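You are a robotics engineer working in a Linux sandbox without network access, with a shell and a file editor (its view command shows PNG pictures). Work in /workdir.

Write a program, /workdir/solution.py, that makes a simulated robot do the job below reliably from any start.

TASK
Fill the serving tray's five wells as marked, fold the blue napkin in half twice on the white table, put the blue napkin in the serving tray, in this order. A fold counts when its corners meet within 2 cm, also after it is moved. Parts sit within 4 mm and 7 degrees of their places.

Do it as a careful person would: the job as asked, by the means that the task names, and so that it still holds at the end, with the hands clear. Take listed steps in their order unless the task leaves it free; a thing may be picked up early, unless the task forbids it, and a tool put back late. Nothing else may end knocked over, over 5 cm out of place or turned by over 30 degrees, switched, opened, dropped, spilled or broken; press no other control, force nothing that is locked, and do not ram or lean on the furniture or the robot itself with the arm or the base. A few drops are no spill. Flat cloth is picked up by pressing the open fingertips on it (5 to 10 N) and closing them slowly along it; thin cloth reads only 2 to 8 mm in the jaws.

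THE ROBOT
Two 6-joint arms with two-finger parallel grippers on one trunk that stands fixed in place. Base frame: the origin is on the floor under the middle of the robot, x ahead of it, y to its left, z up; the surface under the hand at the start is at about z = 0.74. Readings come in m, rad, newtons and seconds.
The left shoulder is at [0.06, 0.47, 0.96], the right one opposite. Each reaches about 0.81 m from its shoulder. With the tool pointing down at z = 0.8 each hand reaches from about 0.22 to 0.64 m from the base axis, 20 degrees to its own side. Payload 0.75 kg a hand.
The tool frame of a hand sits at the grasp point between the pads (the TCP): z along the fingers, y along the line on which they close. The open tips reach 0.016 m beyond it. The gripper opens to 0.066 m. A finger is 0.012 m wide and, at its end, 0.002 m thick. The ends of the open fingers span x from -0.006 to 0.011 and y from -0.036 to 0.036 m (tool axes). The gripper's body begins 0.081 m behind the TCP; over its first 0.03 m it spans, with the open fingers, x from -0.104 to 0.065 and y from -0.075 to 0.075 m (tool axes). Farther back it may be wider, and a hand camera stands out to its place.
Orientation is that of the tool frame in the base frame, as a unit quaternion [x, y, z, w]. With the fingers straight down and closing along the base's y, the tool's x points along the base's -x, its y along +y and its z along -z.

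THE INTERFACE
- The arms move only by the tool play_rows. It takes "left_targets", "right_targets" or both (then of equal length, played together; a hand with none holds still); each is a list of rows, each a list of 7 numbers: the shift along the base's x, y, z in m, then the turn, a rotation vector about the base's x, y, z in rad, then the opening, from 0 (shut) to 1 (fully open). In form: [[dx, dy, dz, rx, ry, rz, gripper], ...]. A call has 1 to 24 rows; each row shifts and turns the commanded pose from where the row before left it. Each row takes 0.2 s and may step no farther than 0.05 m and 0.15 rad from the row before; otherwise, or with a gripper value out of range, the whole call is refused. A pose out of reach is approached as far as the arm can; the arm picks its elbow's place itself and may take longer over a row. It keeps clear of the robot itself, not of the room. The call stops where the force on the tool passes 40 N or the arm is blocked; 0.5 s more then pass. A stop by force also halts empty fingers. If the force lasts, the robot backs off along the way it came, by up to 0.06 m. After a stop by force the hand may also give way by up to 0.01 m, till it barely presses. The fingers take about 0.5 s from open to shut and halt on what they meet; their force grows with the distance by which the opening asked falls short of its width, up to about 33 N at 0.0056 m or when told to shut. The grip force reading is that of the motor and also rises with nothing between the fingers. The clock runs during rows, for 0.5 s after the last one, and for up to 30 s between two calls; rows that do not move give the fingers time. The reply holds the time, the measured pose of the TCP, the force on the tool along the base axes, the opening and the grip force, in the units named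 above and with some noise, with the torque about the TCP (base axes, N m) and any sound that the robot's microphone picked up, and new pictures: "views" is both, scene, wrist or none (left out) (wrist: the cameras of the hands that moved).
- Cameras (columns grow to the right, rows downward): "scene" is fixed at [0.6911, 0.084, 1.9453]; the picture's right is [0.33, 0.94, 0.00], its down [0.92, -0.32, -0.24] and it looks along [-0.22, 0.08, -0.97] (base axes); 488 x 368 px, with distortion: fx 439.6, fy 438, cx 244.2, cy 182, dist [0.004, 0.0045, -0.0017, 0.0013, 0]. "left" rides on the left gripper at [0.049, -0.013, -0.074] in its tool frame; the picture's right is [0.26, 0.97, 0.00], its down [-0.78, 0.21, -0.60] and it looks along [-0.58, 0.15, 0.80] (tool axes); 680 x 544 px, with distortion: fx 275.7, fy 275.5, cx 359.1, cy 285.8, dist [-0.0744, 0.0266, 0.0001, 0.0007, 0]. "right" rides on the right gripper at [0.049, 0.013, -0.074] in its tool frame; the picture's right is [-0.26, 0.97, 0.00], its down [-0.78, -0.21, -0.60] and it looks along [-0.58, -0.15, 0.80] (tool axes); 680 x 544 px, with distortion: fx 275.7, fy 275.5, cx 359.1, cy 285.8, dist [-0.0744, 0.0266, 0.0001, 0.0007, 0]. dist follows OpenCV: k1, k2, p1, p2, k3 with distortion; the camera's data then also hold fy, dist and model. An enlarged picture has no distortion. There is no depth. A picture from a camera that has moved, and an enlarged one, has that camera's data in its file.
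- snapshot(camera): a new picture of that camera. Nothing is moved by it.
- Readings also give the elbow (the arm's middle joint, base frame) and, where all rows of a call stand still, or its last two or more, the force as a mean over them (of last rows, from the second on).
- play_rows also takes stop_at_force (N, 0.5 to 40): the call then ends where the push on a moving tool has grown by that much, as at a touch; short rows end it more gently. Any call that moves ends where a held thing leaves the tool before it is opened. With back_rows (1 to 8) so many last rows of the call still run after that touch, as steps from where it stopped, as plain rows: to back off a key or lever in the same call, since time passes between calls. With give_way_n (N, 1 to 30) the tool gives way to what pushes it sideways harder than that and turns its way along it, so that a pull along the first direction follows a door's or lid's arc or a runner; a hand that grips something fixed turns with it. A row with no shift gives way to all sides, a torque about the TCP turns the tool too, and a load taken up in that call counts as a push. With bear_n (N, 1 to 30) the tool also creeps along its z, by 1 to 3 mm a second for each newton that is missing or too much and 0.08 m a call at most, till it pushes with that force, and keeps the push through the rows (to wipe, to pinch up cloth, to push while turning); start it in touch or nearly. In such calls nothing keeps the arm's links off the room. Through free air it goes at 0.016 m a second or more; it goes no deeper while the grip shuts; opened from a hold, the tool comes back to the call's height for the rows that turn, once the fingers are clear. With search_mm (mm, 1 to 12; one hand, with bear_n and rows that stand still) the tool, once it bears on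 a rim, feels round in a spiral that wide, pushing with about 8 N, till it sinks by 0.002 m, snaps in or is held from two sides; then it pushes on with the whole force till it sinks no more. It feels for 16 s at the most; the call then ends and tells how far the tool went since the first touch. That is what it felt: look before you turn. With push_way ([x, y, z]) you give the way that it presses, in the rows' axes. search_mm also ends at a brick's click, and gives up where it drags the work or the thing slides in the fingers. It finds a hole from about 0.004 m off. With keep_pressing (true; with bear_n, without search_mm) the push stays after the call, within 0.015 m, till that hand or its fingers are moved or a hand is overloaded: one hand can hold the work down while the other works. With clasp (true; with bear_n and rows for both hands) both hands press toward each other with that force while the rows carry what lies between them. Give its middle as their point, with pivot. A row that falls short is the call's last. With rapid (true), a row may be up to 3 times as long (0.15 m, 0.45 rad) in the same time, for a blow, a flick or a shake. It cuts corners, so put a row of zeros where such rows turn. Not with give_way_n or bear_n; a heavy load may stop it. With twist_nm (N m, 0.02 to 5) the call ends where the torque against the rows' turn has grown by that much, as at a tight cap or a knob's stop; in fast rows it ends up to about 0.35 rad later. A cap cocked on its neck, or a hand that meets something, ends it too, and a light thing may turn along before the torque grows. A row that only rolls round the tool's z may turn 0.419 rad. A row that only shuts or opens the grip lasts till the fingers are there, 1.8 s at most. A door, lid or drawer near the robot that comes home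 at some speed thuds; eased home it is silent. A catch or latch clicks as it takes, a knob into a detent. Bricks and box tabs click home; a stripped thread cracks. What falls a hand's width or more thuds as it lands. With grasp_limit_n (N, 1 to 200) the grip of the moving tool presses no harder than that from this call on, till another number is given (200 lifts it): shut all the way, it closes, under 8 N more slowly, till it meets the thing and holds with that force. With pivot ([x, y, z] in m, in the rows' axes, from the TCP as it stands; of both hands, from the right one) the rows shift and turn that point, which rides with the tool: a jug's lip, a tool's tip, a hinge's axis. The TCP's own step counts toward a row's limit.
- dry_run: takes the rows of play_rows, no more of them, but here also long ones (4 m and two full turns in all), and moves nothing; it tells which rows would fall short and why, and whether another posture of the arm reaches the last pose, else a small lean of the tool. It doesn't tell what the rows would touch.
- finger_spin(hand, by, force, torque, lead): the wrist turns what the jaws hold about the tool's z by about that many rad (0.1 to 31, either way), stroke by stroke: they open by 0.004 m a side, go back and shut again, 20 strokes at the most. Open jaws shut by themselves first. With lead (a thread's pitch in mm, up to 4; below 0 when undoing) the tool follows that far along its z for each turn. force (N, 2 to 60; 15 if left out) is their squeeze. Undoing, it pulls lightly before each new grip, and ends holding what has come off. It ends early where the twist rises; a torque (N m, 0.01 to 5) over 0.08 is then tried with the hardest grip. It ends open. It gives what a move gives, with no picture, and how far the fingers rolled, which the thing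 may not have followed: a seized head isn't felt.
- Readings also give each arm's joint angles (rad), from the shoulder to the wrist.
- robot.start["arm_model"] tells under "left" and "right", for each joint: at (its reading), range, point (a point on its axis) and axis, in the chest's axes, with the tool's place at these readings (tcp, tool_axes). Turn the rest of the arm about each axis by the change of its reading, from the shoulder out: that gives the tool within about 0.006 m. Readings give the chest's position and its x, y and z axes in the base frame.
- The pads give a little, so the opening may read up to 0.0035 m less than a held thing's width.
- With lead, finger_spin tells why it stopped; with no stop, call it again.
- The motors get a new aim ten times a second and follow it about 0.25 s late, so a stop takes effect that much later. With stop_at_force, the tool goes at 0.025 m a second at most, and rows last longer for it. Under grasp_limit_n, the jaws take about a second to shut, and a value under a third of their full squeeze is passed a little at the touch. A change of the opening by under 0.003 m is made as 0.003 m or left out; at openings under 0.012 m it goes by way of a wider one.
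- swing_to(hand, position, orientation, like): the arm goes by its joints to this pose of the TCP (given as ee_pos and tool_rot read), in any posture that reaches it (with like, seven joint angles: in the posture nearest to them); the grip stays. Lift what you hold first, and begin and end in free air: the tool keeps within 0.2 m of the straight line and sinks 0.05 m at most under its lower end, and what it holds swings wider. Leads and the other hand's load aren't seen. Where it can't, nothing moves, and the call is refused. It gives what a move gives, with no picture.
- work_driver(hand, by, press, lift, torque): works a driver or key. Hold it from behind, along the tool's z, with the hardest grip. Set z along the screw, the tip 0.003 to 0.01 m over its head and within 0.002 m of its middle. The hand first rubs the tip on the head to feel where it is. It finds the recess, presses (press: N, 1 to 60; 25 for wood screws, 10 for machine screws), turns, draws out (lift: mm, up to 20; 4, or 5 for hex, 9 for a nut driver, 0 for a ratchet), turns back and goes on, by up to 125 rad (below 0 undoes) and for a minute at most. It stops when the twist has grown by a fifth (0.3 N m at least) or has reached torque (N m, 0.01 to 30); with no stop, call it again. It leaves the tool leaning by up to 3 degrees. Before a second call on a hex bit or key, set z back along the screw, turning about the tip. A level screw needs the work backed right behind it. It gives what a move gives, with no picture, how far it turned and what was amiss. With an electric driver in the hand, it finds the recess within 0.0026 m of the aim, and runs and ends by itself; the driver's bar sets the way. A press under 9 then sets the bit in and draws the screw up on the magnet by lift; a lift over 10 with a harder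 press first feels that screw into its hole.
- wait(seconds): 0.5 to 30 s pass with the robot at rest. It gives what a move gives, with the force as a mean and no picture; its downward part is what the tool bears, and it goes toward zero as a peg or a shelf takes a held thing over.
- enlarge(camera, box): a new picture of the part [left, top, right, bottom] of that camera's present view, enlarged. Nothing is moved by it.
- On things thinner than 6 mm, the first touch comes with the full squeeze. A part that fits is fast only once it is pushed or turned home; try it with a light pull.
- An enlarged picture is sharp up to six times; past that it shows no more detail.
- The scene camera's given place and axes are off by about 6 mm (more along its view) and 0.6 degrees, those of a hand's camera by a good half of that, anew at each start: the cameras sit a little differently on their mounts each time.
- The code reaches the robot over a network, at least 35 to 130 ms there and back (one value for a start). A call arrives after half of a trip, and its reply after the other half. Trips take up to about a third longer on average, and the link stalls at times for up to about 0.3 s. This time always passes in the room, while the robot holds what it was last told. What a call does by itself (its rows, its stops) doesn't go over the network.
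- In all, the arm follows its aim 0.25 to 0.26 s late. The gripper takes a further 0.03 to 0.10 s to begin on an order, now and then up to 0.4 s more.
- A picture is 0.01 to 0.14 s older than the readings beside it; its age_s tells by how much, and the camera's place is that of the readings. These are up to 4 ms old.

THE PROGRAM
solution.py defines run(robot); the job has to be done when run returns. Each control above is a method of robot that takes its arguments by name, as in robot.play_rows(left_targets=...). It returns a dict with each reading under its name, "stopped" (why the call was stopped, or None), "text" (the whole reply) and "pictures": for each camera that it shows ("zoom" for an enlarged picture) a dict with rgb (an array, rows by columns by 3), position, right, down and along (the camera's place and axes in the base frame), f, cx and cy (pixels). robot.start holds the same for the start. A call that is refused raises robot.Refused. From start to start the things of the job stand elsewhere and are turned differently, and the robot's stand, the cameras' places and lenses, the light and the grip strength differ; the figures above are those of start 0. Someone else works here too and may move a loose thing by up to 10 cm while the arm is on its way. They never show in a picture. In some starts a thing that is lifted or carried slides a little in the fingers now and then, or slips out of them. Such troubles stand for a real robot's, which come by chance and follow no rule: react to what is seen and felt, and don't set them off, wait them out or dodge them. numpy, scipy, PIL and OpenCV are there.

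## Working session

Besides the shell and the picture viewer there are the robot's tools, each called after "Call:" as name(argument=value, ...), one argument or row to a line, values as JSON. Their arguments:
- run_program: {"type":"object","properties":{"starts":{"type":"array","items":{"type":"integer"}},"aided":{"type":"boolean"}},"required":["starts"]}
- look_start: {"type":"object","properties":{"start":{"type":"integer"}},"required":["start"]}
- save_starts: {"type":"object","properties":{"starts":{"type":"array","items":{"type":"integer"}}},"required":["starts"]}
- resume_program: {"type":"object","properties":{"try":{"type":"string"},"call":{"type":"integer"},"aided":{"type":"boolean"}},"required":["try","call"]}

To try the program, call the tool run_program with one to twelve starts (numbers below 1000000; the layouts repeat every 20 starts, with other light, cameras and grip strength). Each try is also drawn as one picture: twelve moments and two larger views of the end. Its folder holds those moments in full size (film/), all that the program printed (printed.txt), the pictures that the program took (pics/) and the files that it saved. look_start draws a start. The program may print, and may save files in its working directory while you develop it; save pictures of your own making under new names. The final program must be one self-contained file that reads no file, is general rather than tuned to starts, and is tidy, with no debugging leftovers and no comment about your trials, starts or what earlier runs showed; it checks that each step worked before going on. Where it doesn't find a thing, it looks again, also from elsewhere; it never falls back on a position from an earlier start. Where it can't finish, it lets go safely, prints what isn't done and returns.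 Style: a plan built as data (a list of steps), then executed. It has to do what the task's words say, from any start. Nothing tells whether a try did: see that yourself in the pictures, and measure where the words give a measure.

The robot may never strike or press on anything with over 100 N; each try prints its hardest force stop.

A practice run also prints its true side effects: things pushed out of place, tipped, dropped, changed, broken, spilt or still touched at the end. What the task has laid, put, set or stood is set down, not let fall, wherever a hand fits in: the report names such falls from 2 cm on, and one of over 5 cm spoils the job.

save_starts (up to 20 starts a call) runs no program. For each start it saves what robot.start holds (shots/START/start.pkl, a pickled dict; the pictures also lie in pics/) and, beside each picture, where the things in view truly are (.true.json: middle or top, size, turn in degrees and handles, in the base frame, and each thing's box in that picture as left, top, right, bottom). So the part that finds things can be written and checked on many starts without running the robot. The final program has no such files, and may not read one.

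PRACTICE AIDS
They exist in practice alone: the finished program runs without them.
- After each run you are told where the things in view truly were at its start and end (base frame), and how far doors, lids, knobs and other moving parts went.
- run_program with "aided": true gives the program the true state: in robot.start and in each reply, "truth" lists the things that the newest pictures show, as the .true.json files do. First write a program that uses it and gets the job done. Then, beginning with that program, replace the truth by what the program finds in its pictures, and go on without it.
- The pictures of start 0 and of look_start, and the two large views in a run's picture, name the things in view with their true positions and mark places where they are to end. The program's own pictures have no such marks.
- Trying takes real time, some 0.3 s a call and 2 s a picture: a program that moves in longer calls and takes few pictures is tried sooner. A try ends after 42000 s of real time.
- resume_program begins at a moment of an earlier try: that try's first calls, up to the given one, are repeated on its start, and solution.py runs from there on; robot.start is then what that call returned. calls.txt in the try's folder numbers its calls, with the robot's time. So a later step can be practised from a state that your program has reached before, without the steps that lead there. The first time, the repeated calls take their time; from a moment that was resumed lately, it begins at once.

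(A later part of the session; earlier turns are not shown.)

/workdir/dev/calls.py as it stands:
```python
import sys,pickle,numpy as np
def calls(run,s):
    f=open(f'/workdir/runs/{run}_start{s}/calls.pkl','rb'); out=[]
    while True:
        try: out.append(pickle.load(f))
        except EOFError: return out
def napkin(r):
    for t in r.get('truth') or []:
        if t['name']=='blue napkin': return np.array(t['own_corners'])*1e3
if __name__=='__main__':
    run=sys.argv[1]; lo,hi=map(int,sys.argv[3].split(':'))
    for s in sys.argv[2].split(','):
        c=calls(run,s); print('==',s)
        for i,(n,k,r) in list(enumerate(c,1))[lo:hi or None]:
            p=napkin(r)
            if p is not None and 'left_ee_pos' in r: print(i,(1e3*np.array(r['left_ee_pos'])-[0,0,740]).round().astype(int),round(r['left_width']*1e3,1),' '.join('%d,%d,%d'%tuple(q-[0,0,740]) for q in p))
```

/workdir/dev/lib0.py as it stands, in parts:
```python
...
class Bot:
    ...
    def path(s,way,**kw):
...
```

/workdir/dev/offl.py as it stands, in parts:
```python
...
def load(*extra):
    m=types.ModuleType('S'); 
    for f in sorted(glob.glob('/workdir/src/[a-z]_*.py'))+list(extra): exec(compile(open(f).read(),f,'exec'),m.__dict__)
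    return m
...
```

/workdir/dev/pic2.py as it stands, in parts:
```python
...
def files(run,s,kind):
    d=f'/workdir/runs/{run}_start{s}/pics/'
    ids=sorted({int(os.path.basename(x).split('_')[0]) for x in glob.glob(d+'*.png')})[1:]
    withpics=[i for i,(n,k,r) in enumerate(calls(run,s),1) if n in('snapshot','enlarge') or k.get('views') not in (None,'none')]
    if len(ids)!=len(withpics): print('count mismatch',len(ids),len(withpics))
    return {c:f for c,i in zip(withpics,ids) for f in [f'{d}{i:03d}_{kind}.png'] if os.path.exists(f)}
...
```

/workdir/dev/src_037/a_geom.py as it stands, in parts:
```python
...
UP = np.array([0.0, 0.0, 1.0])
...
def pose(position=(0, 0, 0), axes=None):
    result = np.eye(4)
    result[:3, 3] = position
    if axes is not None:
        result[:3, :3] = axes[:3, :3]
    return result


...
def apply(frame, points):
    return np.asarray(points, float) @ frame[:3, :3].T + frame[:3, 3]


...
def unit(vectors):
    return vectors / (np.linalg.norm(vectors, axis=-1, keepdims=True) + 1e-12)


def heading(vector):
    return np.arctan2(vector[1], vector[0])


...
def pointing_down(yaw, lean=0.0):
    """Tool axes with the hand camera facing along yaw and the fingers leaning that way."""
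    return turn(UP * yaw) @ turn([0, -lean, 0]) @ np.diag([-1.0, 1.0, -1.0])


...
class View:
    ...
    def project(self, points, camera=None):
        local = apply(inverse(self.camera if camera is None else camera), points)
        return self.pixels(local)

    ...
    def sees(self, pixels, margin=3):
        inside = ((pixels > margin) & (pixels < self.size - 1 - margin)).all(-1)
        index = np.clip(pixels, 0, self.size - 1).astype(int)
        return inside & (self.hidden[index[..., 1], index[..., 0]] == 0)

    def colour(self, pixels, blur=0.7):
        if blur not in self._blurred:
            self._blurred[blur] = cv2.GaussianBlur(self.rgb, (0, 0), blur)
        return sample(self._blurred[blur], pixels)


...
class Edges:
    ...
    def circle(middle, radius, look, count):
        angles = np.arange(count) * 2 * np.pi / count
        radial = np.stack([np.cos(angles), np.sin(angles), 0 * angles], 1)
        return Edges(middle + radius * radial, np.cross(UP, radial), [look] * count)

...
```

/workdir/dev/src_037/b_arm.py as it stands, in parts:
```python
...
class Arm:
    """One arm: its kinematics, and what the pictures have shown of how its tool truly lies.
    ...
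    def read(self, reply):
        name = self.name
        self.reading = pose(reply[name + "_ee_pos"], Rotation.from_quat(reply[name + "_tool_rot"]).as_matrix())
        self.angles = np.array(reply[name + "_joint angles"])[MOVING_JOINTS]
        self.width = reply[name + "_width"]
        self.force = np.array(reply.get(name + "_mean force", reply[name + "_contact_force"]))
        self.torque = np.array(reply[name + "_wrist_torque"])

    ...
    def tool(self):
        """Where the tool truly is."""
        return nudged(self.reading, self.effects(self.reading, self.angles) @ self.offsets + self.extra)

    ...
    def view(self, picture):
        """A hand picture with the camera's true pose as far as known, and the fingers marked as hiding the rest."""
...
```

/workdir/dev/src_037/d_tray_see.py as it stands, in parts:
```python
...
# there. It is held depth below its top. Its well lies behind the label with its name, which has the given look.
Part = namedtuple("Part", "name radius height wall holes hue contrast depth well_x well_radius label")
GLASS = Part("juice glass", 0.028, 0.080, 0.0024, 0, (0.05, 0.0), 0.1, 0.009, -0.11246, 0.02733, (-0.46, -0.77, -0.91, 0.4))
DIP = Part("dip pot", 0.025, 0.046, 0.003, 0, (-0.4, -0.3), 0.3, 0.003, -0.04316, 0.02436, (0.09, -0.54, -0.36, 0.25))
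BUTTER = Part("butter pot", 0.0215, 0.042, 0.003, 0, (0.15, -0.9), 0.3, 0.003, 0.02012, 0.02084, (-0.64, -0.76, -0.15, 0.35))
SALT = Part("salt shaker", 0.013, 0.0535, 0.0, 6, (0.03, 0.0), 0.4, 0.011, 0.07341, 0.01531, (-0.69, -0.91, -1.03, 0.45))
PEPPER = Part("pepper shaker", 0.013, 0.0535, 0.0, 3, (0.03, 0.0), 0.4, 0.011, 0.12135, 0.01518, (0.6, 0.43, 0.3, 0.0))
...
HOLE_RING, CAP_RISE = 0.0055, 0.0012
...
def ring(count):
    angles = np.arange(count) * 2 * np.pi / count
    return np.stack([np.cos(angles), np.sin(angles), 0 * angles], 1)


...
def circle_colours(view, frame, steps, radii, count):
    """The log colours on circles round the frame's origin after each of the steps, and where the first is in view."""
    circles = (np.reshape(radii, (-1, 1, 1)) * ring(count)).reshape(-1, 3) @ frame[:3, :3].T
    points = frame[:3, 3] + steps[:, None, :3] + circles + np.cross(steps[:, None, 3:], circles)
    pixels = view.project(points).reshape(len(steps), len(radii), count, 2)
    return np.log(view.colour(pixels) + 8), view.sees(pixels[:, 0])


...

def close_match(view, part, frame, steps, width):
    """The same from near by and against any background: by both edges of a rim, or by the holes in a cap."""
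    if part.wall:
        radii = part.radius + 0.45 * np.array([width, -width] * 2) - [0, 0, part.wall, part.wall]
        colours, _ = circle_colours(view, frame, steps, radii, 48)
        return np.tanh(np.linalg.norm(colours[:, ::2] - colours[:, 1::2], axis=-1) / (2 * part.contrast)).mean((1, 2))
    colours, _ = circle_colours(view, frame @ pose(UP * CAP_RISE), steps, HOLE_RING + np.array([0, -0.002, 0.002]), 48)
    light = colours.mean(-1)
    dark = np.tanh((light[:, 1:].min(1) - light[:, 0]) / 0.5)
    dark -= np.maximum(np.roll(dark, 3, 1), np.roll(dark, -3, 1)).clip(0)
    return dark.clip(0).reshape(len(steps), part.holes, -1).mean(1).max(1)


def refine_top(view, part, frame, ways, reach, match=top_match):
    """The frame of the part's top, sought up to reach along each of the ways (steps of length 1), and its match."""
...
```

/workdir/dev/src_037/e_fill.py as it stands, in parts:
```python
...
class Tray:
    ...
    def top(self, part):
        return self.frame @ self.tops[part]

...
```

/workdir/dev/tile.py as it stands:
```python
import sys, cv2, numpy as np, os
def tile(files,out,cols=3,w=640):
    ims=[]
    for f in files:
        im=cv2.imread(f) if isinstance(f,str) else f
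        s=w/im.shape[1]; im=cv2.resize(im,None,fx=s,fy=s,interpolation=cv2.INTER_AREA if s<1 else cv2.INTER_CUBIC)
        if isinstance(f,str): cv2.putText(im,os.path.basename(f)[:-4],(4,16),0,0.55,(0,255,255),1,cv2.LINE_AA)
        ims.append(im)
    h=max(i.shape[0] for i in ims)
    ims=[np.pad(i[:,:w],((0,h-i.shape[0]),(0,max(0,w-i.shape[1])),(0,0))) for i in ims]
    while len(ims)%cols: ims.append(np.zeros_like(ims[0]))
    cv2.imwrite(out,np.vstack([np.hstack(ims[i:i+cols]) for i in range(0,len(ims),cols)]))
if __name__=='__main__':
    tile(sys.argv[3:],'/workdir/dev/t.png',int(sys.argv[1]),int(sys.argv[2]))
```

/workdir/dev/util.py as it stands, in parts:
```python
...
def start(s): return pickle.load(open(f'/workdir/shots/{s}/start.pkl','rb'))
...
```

View /workdir/dev/t.png

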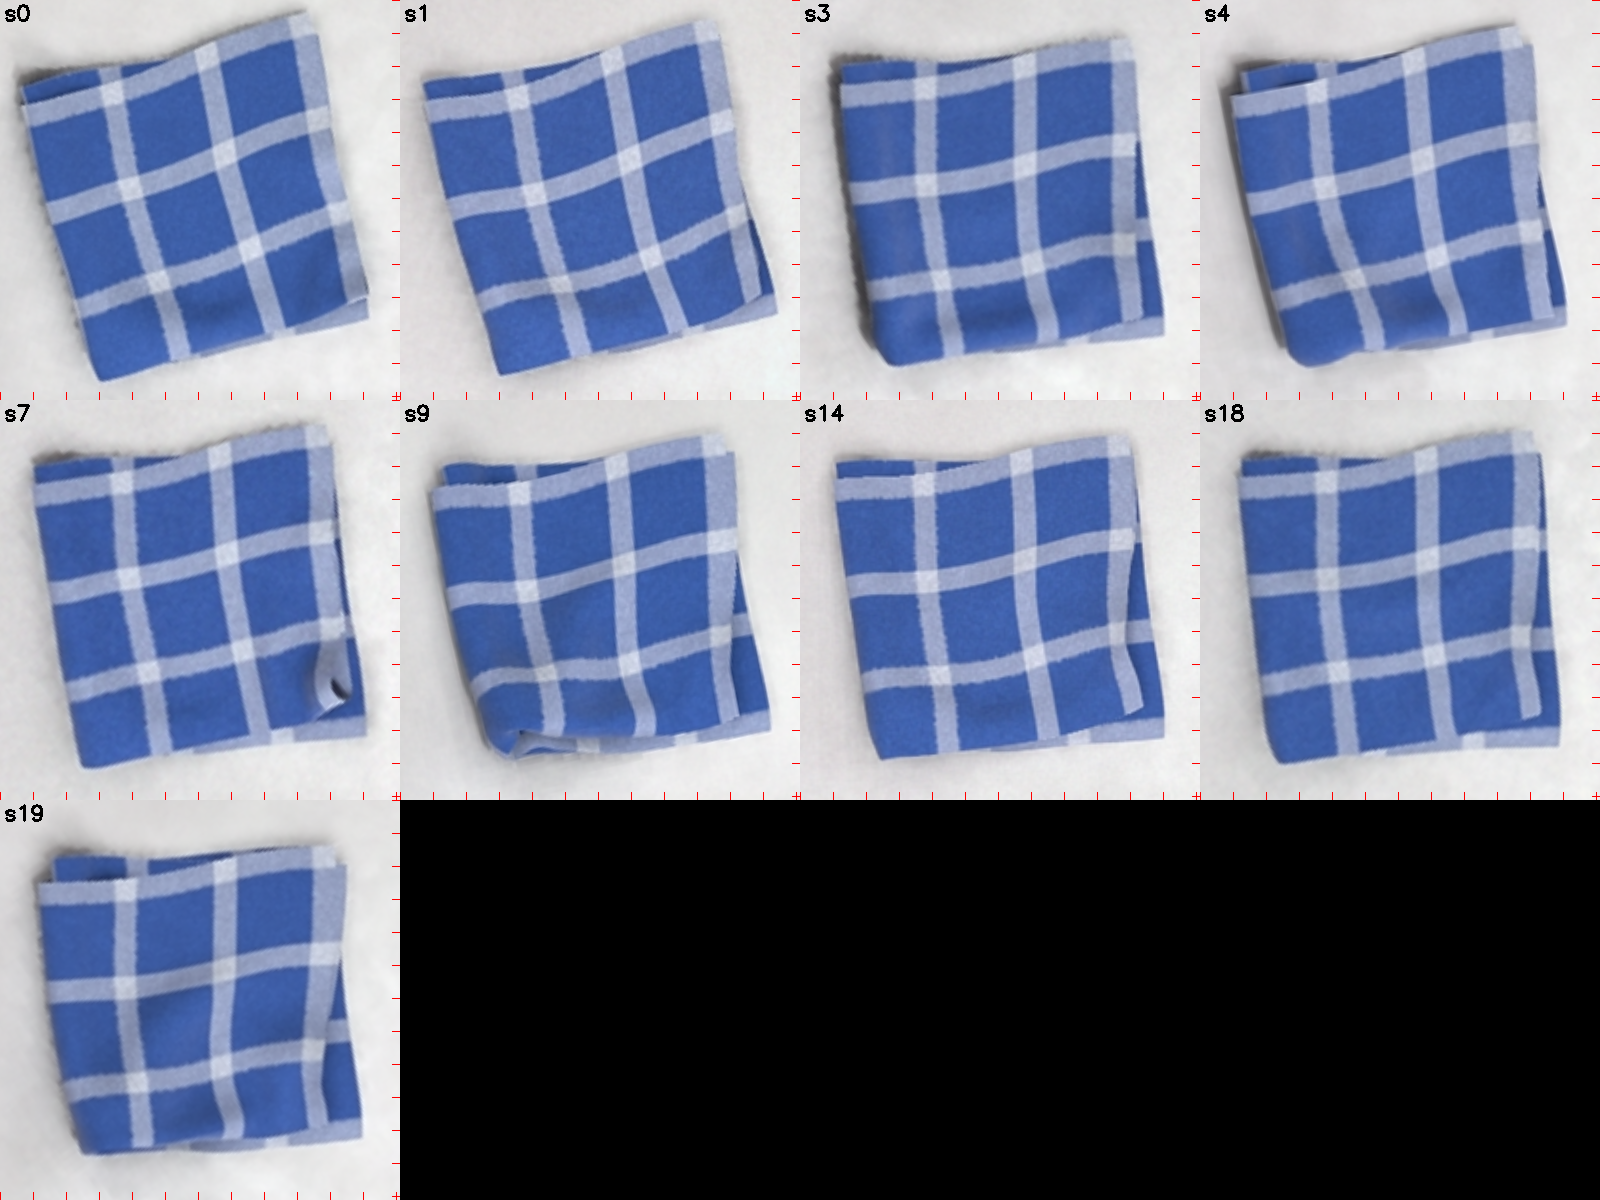

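```bash
cd /workdir && grep -n -A42 "STEP stand the salt" runs/036_start3/log.txt | cut -c1-210 | head -60; grep -n -B6 -A30 "NOT SEATED an arm" runs/036_start17/log.txt | cut -c1-200; python3 - <<'EOF'
import sys; sys.path.insert(0,'dev')
from calls import calls
c=calls('036',17)
for t in c[-1][2].get('truth') or c[-2][2]['truth']: 
    if 'salt' in t['name'] or 'butter' in t['name']: print(t)
EOF
```

```text
102:STEP stand the salt shaker in its well 29
103-    grips salt shaker 3.61 lean 38.0 -1.0 [115.6  54.2] room 16 7
104-[30] t=68.1 (97) | l [520.7 456.  835.4] e[-1.7  0.7 -1.7] F[-1.  0.  3.] w49.0 
105-    bearings left 72 0.95 0.9 [-1.3 -0.1  0.2  1.6  0.1  0.3] [-0.5 -0.1 -0. ]
106-    sighted salt shaker 0.78 [-0.8 -0.4] [-2.   1.2 45.8]
107-[31] t=69.3 (98) | l [521.1 455.8 820.7] e[-1.1  0.9 -1.6] F[-3.  2.  3.] w49.0 
108-    bearings left 45 0.96 0.7 [-1.  -0.1  0.1  1.3  0.2  0.2] [-0.4 -0.  -0. ]
109-    sighted salt shaker 0.49 [ 0.4 -1.5] [-1.7  2.5 30.4]
110-    sighted salt shaker 0.77 [0.6 1.5] [-1.9 -0.5 30.4]
111-[32] t=70.7 (99) | l [524.5 455.6 793. ] e[ 0.7 -0.9  2.6] F[0. 0. 3.] w49.0 
112-[33] t=72.2 (101) | l [524.7 455.4 792.8] e[ 0.1 -0.3 -0.3] F[ 2. -1.  4.] w25.5 
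113-    bearings left 20 0.83 0.2 [-0.1  0.1 -0.1  0.3 -0.4  0.6] [-0.   0.   0.1]
114-    bearings left 20 0.83 0.2 [-0.2 -0.  -0.   0.2 -0.2  1.6] [-0.2 -0.   0.5]
115-    sighted salt shaker 0.31 [2.4 3.5] [-0.6 -4.4  2.8]
116-[34] t=75.4 (104) | l [686.8 318.5 831.1] e[-6.1  2.3 -5.7] F[-10.   5.   3.] w25.5 
117-    bearings left 113 0.89 1.7 [ 1.1 -0.2  0.1 -0.6 -4.9  3.4] [ 0.4 -0.1  0.5]
118-    in hand 0.32 0.32 [0. 0. 0. 0. 0. 0.]
119-    foot salt shaker [-5.1  2.4 12.3]
120-[35] t=76.7 (106) | l [692.6 315.7 827.9] e[ 0.4 -0.5 -1.8] F[-12.   5.   2.] w25.5 
121-    bearings left 106 0.95 1.4 [ 0.4 -0.1 -0.1  0.3 -4.1  2.6] [ 0.2 -0.1  0.3]
122-    in hand 0.31 0.31 [0. 0. 0. 0. 0. 0.]
123-    foot salt shaker [ 0.5 -0.5  9. ]
124-[36] t=77.7 (108) | l [693.3 315.1 824.6] e[ 1.4 -0.9 -0.2] F[-13.   5.   2.] w25.5 
125-    bearings left 106 0.93 1.3 [ 0.  -0.1  0.   0.2 -4.3  0.7] [ 0.  -0.   0.1]
126-    in hand 0.3 0.3 [0. 0. 0. 0. 0. 0.]
127-    foot salt shaker [ 1.3 -0.9  6. ]
128-[37] t=78.7 (109) | l [692.6 315.7 824.9] e[ 0.5 -0.2  2.1] F[-7.  3.  2.] w25.5 
129-    bearings left 106 0.94 1.2 [ 0.1  0.  -0.2  0.3 -3.9 -0.7] [ 0.1  0.  -0.1]
130-    in hand 0.31 0.31 [0. 0. 0. 0. 0. 0.]
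131-    foot salt shaker [ 0.9 -0.1  6. ]
132-[38] t=79.7 (111) | l [691.4 316.  821. ] e[-0.5  0.2 -0.8] F[-10.   4.   3.] w25.5 
133-    bearings left 108 0.89 1.2 [ 0.1 -0.2  0.3  0.2 -3.9  0.6] [ 0.  -0.1  0.1]
134-    in hand 0.32 0.32 [0. 0. 0. 0. 0. 0.]
135-    foot salt shaker [-0.6 -0.2  2.6]
136-[39] t=81.0 (113) | l [692.8 315.5 818.7] e[ 0.8 -0.4  2. ] F[-10.   4.   5.] w25.5 
137-    bearings left 106 0.87 1.2 [-0.   0.1 -0.1  0.9 -3.8 -0.2] [-0.  0. -0.]
138-    in hand 0.34 0.34 [0. 0. 0. 0. 0. 0.]
139-    foot salt shaker [ 0.9 -0.1 -0.3]
140-[40] t=82.6 (115) | l [698.  315.1 817.6] e[ 5.7 -0.4 14.4] F[-9.  4. 10.] w25.3 
141-    bearings left 93 0.88 1.2 [-0.4 -0.4  0.3  1.4 -3.5  0.3] [-0.2 -0.2  0. ]
142-    in hand 0.09 0.24 [-7.4  7.7  0.   0.   0.   0. ]
143-    NOT SEATED the salt shaker or the tray has moved
144-[41] t=83.8 (116) | l [694.6 313.7 835.6] e[ -3.3  -1.2 -12.3] F[ 1. -1. -5.] w25.3 
180-    sighted salt shaker 0.68 [-0.6  0.3] [-1.6 -0.7 29. ]
181-[61] t=126.5 (145) | l [573.7 263.9 788.2] e[-0.4 -0.8  0.2] F[-13.   4.   1.] w48.8 
182-[62] t=127.9 (146) | l [574.9 263.5 788.2] e[ 1.2 -0.4  0. ] F[ 1. -0.  2.] w25.6 
183-    bearings left 59 1.0 0.8 [-0.2 -0.3 -0.8  0.2 -0.8 -1.1] [-0.1 -0.1 -0.2]
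184-    sighted salt shaker 0.7 [ 0.6 -0.7] [-0.  -0.7 -0.3]
185-[63] t=130.3 (149) | l [550.5 327.8 866.9] e[  79.4 -129.2   34.9] F[-4.  1. -1.] w0.0 stopped in row 6 (left hand): the held thing left the tool; the commanded pose is now the measured one stoppe
186:    NOT SEATED an arm was stopped on its way (stopped in row 6 (left hand): the held thing left the tool; the commanded pose is now the measured one)
187-[64] t=131.3 (149) | l [555.1 328.5 906.2] e[4.5 0.7 9.3] F[-1. -1. -5.] w0.0 
188-[65] t=132.7 (150) | l [555.4 328.7 907.8] e[ 4.9  0.9 10.9] F[ 0.  0. -4.] w48.0 
189-[66] t=134.1 (151) | l [560.8 329.3 965.2] e[ 5.2  0.6 12.3] F[-1. -0. -5.] w48.0 
190-[67] t=137.1 (152) | l [ 246.7  557.  1008.3] e[ 6.9 -3.   8.2] F[5. 1. 2.] w48.0 | r [ 240.7 -499.6 1000.3] e[0.7 0.4 0.3] F[3. 1. 2.] w66.0 
191-    tray fit 349 0.82 [-0.5 -0.1 -0.1  0.   0.   0.1]
192-    seated? butter pot 0.59 [-1.  -0.8]
193-    seated? dip pot 0.66 [-0.3  0.7]
194-    seated? salt shaker 0.18 [-1.9  6.1]
195-    seated? pepper shaker 0.05 [-5.6  3.4]
196-    seated? juice glass 0.12 [ 2.6 -3.1]
197-    spotted salt shaker 0.76 [589.4 344.9 799.5]
198-    spotted pepper shaker 0.52 [508.5 262.7 799.5]
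199-    spotted juice glass 0.73 [608.5 438.3 826. ]
200-[70] t=141.6 (157) | l [592.6 386.2 917.1] e[ 3.8 -0.2 12. ] F[-14.   2.  -1.] w64.0 
201-    bearings left 159 0.94 0.8 [-0.7  0.5  0.1 -1.1  1.4 -0. ] [-0.3  0.2  0. ]
202-[71] t=144.6 (160) | l [578.7 327.1 907.4] e[ 2.3 -0.4  2.4] F[ 6. -1.  2.] w64.0 
203-    bearings left 230 0.96 1.1 [ 0.7 -0.3  0.4  1.2  2.   2.4] [ 0.3 -0.1  0.4]
204-    shakers [(np.float64(0.18071619368147793), 1), (np.float64(0.8876120386011099), 0)]
205-    grips salt shaker 2.07 lean 0.0 0.0 [12.7 49.7] room 11 12
206-[72] t=148.2 (164) | l [515.4 261.3 845.7] e[ 4.5 -0.9 10.2] F[ 2. -1.  4.] w48.0 
207-    bearings left 140 0.95 1.0 [-0.5 -0.2 -0.4 -0.9 -2.4 -0.9] [-0.2 -0.1 -0.1]
208-    sighted salt shaker 0.39 [-8.9 11.9] [ 12.7 -12.9  56.5]
209-[73] t=149.3 (164) | l [503.8 273.8 832.3] e[ 1.6 -0.4  0.8] F[10. -4. -3.] w48.0 
210-[74] t=150.3 (165) | l [501.6 274.  822.6] e[-0.6 -0.2  2.1] F[1. 0. 3.] w48.0 
211-    bearings left 146 0.96 1.2 [-0.1 -0.2 -0.5 -2.1 -2.5 -0.9] [-0.1 -0.1 -0.1]
212-    sighted salt shaker 0.42 [-1.6 -0.8] [ 1.1  0.5 33.9]
213-    sighted salt shaker 0.14 [-4.6 -2.7] [ 4.1  2.3 33.9]
214-[75] t=153.8 (167) | l [ 246.6  560.  1012.9] e[ 6.8 -0.  12.7] F[ 3. -1. -2.] w48.0 | r [ 239.6 -500.1  999.4] e[-0.4 -0.1 -0.6] F[-2. -2. -2.] w66.0 
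215-    tray fit 350 0.82 [-0.5 -0.1 -0.2  0.   0.   0.1]
216-    seated? butter pot 0.59 [-1.  -0.8]
{'name': 'yellow butter pot', 'centre': [0.439, 0.397, 0.779], 'size': [0.043, 0.042, 0.042], 'yaw': 79.0, 'tilt': 0, 'foot_top_z': [0.758, 0.8]}
{'name': 'white salt shaker', 'centre': [0.495, 0.277, 0.759], 'size': [0.027, 0.027, 0.055], 'yaw': -50.0, 'tilt': 90, 'foot_top_z': [0.74, 0.778]}
```

```bash
cd /workdir && python3 dev/pic2.py 3 530 036:3:left:31,33,36 036:17:left:62 036:17:zoom:69 036:17:left:74
```

```text
(no output)
```

View /workdir/dev/t.png

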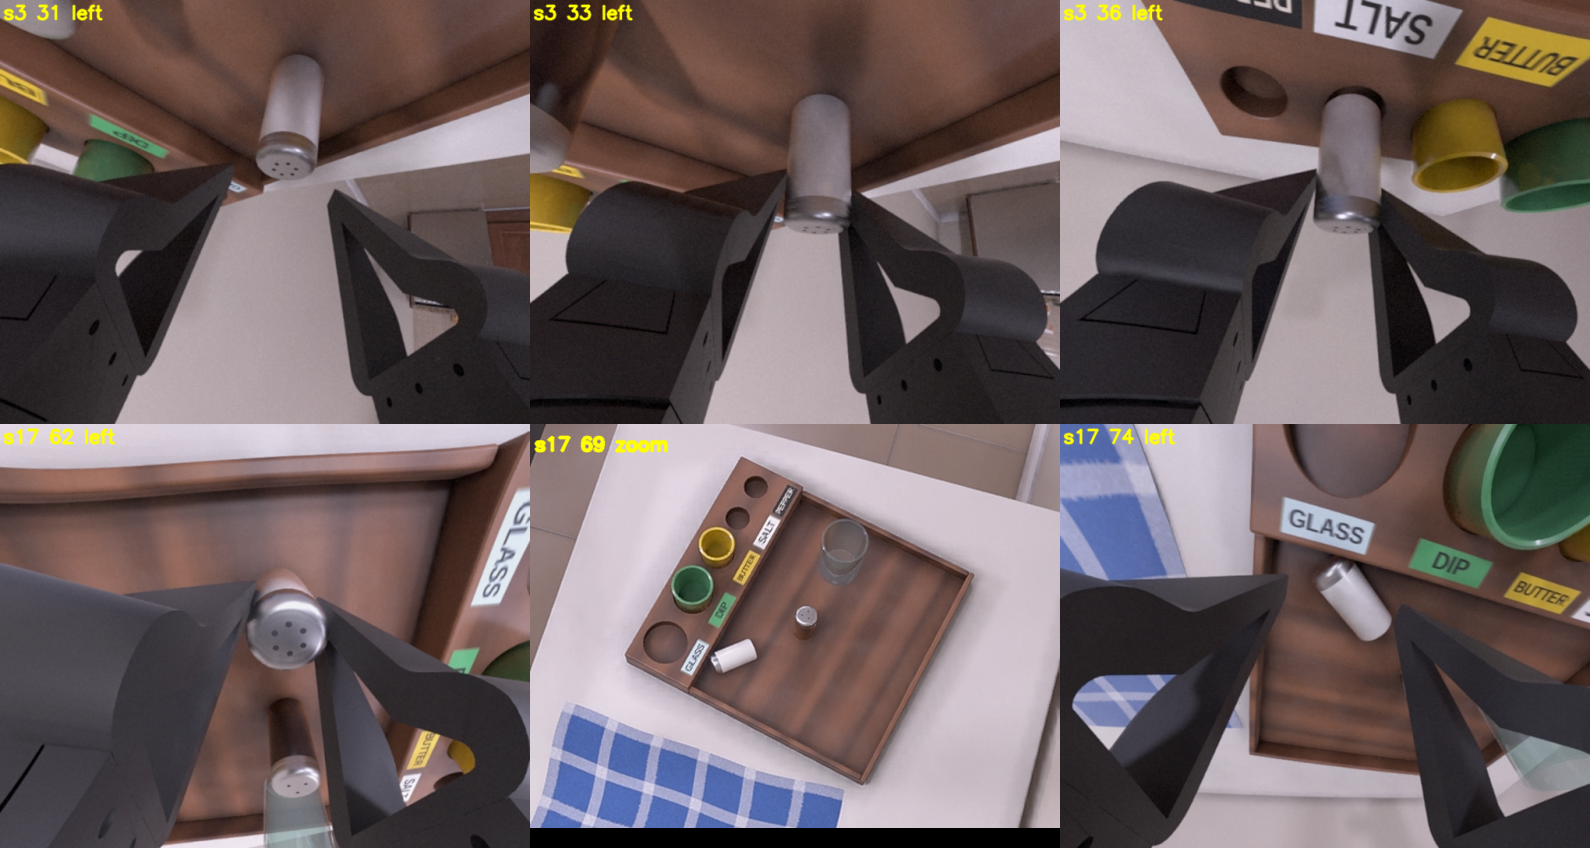

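```bash
cd /workdir && python3 - <<'EOF'
p='src/d_tray_see.py'; s=open(p).read()
s=s.replace('Part = namedtuple("Part", "name radius height wall holes hue contrast depth well_x well_radius label")','Part = namedtuple("Part", "name radius foot height wall holes hue contrast depth well_x well_radius label")')
s=s.replace('"juice glass", 0.028, 0.080','"juice glass", 0.028, 0.0245, 0.080').replace('"dip pot", 0.025, 0.046','"dip pot", 0.025, 0.0215, 0.046').replace('"butter pot", 0.0215, 0.042','"butter pot", 0.0215, 0.018, 0.042').replace('shaker", 0.013, 0.0535','shaker", 0.013, 0.013, 0.0535')
s=s.replace('''def close_match(view, part, frame, steps, width):
    """The same from near by and against any background: by both edges of a rim, or by the holes in a cap."""
''','''def outline(view, part, frame, count=48):
    """Points round the part as the camera sees it with its top at the frame, and the directions that lead out of it."""
    rims = apply(frame, np.r_[part.radius * ring(32), part.foot * ring(32) - UP * part.height])
    hull = rims[cv2.convexHull(view.project(rims).astype(np.float32), returnPoints=False)[:, 0]]
    hull = np.r_[hull, hull[:1]]
    ways = np.r_[0, np.cumsum(np.linalg.norm(np.diff(view.project(hull), axis=0), axis=1))]
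    points = np.stack([np.interp(np.arange(count) * ways[-1] / count, ways, values) for values in hull.T], 1)
    return points, unit(np.cross(np.roll(points, -1, 0) - np.roll(points, 1, 0), points - view.camera[:3, 3]))


def outline_match(view, part, frame, steps, width):
    """How well the picture shows the part's outline after each of the steps, against any background."""
    points, outward = outline(view, part, frame)
    points = points + steps[:, None, :3] + np.cross(steps[:, None, 3:], points - frame[:3, 3])
    pixels = [view.project(points + side * 0.7 * width * outward) for side in (-1, 1)]
    inner, outer = (np.log(view.colour(each) + 8) for each in pixels)
    seen = view.sees(pixels[1])
    return (np.tanh(np.linalg.norm(inner - outer, axis=-1) / 0.5) * seen).sum(1) / np.maximum(seen.sum(1), 24)


def close_match(view, part, frame, steps, width):
    """The same from near by: by both edges of a rim, by the holes in a cap, or by the outline if the cap is edge-on."""
''')
s=s.replace('''    colours, _ = circle_colours(view, frame @ pose(UP * CAP_RISE)''','''    if unit(view.camera[:3, 3] - frame[:3, 3]) @ frame[:3, 2] < 0.42:
        return outline_match(view, part, frame, steps, width)
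    colours, _ = circle_colours(view, frame @ pose(UP * CAP_RISE)''')
open(p,'w').write(s)
EOF
grep -c . runs/036_start3/log.txt; python3 dev/sum.py 036 'grips (salt|pepper)' | cut -c1-90 | tr '\n' ';' | sed 's/ shaker//g; s/grips//g; s/  */ /g'
cat > dev/t42.py <<'EOF'
"""held shakers: outline match against hole match"""
import sys,re,json,glob,pickle; sys.path.insert(0,'/workdir/dev')
import cv2, numpy as np, offl
from pic2 import files
from calls import calls
from tile import tile
S=offl.load(); S.note=lambda *a:None
def pic(f):
    j=json.load(open(f[:-4]+'.json')); j['rgb']=cv2.imread(f)[...,::-1]; return j
ims=[]
for s in map(int,sys.argv[2].split(',')):
    run=sys.argv[1]; t=open(f'runs/{run}_start{s}/log.txt').read(); cs=calls(run,s); fs=files(run,s,'left')
    st=offl.start(s); arm=S.Arm('left',st); arm.view(st['pictures']['left'])
    for m in re.finditer(r'grips (salt|pepper) shaker \S+ lean (\S+) (\S+)',t):
        part=S.SALT if m[1]=='salt' else S.PEPPER; lean=-np.radians(float(m[2]))*float(m[3])
        if abs(lean)<float(sys.argv[3]): continue
        n0=int(re.findall(r'\[(\d+)\] t=',t[m.end():])[0]); ns=[n for n in range(n0,n0+12) if n in fs and abs(cs[n-1][2].get('left_width',0)-0.0255)<0.002][:3:2]
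        for n in ns:
            arm.read(cs[n-1][2]); v=arm.view(pic(fs[n])); top=S.pose(S.apply(arm.tool,S.PAD)+S.UP*part.depth)
            o=f's{s} {m[1]} {n} lean {np.degrees(lean):.0f} facing {S.unit(v.camera[:3,3]-top[:3,3])[2]:.2f}'
            im=v.rgb[...,::-1].astype('uint8').copy()
            for name,match in (('close',S.close_match),('outline',S.outline_match)):
                f,sc=S.refine_top(v,part,top,np.eye(6)[:2],0.006,match); o+=f' | {name} {sc:.2f} {1e3*(f[:3,3]-top[:3,3])@S.pointing_down(S.heading(arm.tool[:3,1])-np.pi/2)[:,:2]}'
            for p in v.project(S.outline(v,part,f)[0]): cv2.circle(im,tuple(np.round(p).astype(int)),1,(0,255,255),-1)
            print(o); ims.append(cv2.resize(im[80:340,240:500],(390,390)))
tile(ims[:16],'dev/t.png',4,390)
EOF
echo; python3 dev/t42.py 036 0,3,10,17,19,14 0.3
```

```text
639
== 0; salt 2.12 lean 0.0 0.0 [84.8 80.3] room 26 12; pepper 2.2 lean 0.0 0.0 [64.3 61.1] room 24 12;== 1; salt 2.64 lean 16.0 1.0 [ -99.1 -104.2] room 26 12; pepper 2.86 lean 16.0 1.0 [ -88.3 -112.2] room 21 12;== 3; salt 3.61 lean 38.0 -1.0 [115.6 54.2] room 16 7; salt 3.83 lean 33.0 -1.0 [-137.9 -56. ] room 25 9; salt 4.34 lean 28.0 -1.0 [124.4 38.4] room 14 7; pepper 4.3 lean 38.0 -1.0 [106.8 53.5] room 12 6; pepper 5.66 lean 43.0 -1.0 [121.9 47. ] room 15 4; pepper 5.73 lean 38.0 -1.0 [-121.2 -55.5] room 26 5; pepper 6.06 lean 43.0 -1.0 [122.9 47.1] room 17 4; pepper 6.19 lean 38.0 -1.0 [-131.5 -55.5] room 26 5; pepper 6.63 lean 38.0 -1.0 [-113.9 -55.5] room 26 5; pepper 6.86 lean 43.0 -1.0 [123.2 47.1] room 18 4;== 4; salt 2.41 lean 8.0 1.0 [-106.4 -106.9] room 26 12; pepper 2.77 lean 16.0 1.0 [ -81.8 -108.5] room 18 11; pepper 3.17 lean 16.0 1.0 [95.4 97. ] room 26 12;== 6; salt 2.5 lean 8.0 1.0 [-109.5 -110.1] room 26 11;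 pepper 2.83 lean 16.0 1.0 [ -85.6 -112.3] room 16 10;== 7; salt 2.43 lean 0.0 0.0 [-158.6 -158.2] room 26 12; pepper 2.83 lean 16.0 1.0 [135.9 157.8] room 12 12;== 9; salt 2.22 lean 0.0 0.0 [-103.2 -98.4] room 26 12; pepper 2.48 lean 8.0 1.0 [-102.2 -100.4] room 15 12;== 10; salt 3.56 lean 33.0 -1.0 [147.3 26.7] room 19 12; salt 3.44 lean 28.0 -1.0 [-43.3 -20. ] room 25 11; pepper 7.04 lean 43.0 -1.0 [-120.2 -31.7] room 26 3; pepper 6.97 lean 43.0 -1.0 [113. 36.9] room 26 3; pepper 7.43 lean 43.0 -1.0 [108.1 36.8] room 26 3; pepper 7.92 lean 43.0 -1.0 [-106.8 -31.9] room 24 3; pepper 8.17 lean 43.0 -1.0 [113.2 36.8] room 26 3; pepper 8.33 lean 43.0 -1.0 [-109.8 -32. ] room 17 3; pepper 8.63 lean 43.0 -1.0 [108.3 36.8] room 26 3;== 14; salt 2.55 lean 8.0 1.0 [-157.4 -158.2] room 26 12; pepper 2.81 lean 16.0 1.0 [-163.2 -162.9] room 22 12;== 17; salt 2.42 lean 8.0 1.0 [76.1 74.9] room 26 12; salt 2.07 lean 0.0 0.0 [12.7 49.7] room 11 12; salt 2.59 lean 0.0 0.0 [ 12.7 -69.6] room 11 12; salt 2.59 lean 0.0 0.0 [-155.1 -129.7] room 10 13; salt 2.67 lean 16.0 -1.0 [36.8 85.9] room 10 11; salt 2.81 lean 16.0 -1.0 [ 1.3 -81.9] room 10 11; salt 3.02 lean 0.0 0.0 [ 12.7 109.6] room 10 12; pepper 2.86 lean 16.0 1.0 [63.3 70.7] room 24 12;== 18; salt 2.07 lean 0.0 0.0 [-21.5 -26. ] room 26 12; pepper 2.45 lean 0.0 0.0 [-45.7 -48.6] room 17 12;== 19; salt 1.9 lean 0.0 0.0 [70.1 71. ] room 26 12; pepper 2.26 lean 0.0 0.0 [49. 53.1] room 26 12;
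s3 salt 33 lean 38 facing 0.21 | close 0.71 [4.2 1.7] | outline 0.71 [4.2 1.7]
s3 salt 35 lean 38 facing 0.18 | close 0.70 [4.4 2.1] | outline 0.70 [4.4 2.1]
s3 salt 56 lean 33 facing 0.32 | close 0.59 [1.2 0. ] | outline 0.59 [1.2 0. ]
s3 salt 67 lean 28 facing 0.37 | close 0.71 [2.8 0.8] | outline 0.71 [2.8 0.8]
s3 salt 70 lean 28 facing 0.35 | close 0.72 [2.9 1.5] | outline 0.72 [2.9 1.5]
s3 pepper 80 lean 38 facing 0.23 | close 0.72 [2.4 2. ] | outline 0.72 [2.4 2. ]
s3 pepper 83 lean 38 facing 0.21 | close 0.55 [4.3 1.5] | outline 0.55 [4.3 1.5]
s3 pepper 102 lean 43 facing 0.16 | close 0.70 [1.7 2.6] | outline 0.70 [1.7 2.6]
s3 pepper 113 lean 38 facing 0.28 | close 0.63 [-2.8  0.8] | outline 0.63 [-2.8  0.8]
s3 pepper 124 lean 43 facing 0.16 | close 0.74 [2.1 2.4] | outline 0.74 [2.1 2.4]
s3 pepper 135 lean 38 facing 0.21 | close 0.78 [0.4 0.6] | outline 0.78 [0.4 0.6]
s3 pepper 146 lean 38 facing 0.25 | close 0.69 [2.2 0.8] | outline 0.69 [2.2 0.8]
s3 pepper 163 lean 43 facing 0.15 | close 0.62 [1.6 2.9] | outline 0.62 [1.6 2.9]
s10 salt 33 lean 33 facing 0.26 | close 0.47 [3.7 2.2] | outline 0.47 [3.7 2.2]
s10 salt 44 lean 28 facing 0.44 | close 0.29 [-0.1  4.7] | outline 0.58 [-2.6 -1.9]
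s10 salt 46 lean 28 facing 0.45 | close 0.26 [-0.7 -4.4] | outline 0.63 [ 4.  -2.6]
s10 pepper 55 lean 43 facing 0.23 | close 0.55 [-8.  -4.9] | outline 0.55 [-8.  -4.9]
s10 pepper 72 lean 43 facing 0.17 | close 0.66 [-6.8  2.4] | outline 0.66 [-6.8  2.4]
s10 pepper 83 lean 43 facing 0.15 | close 0.75 [-0.6  1.3] | outline 0.75 [-0.6  1.3]
s10 pepper 94 lean 43 facing 0.13 | close 0.68 [ 0.1 -1.6] | outline 0.68 [ 0.1 -1.6]
s10 pepper 105 lean 43 facing 0.18 | close 0.60 [-1.4  1.6] | outline 0.60 [-1.4  1.6]
s10 pepper 116 lean 43 facing 0.08 | close 0.78 [-2.1 -0.2] | outline 0.78 [-2.1 -0.2]
s10 pepper 127 lean 43 facing 0.15 | close 0.59 [3.9 0.4] | outline 0.59 [3.9 0.4]
```

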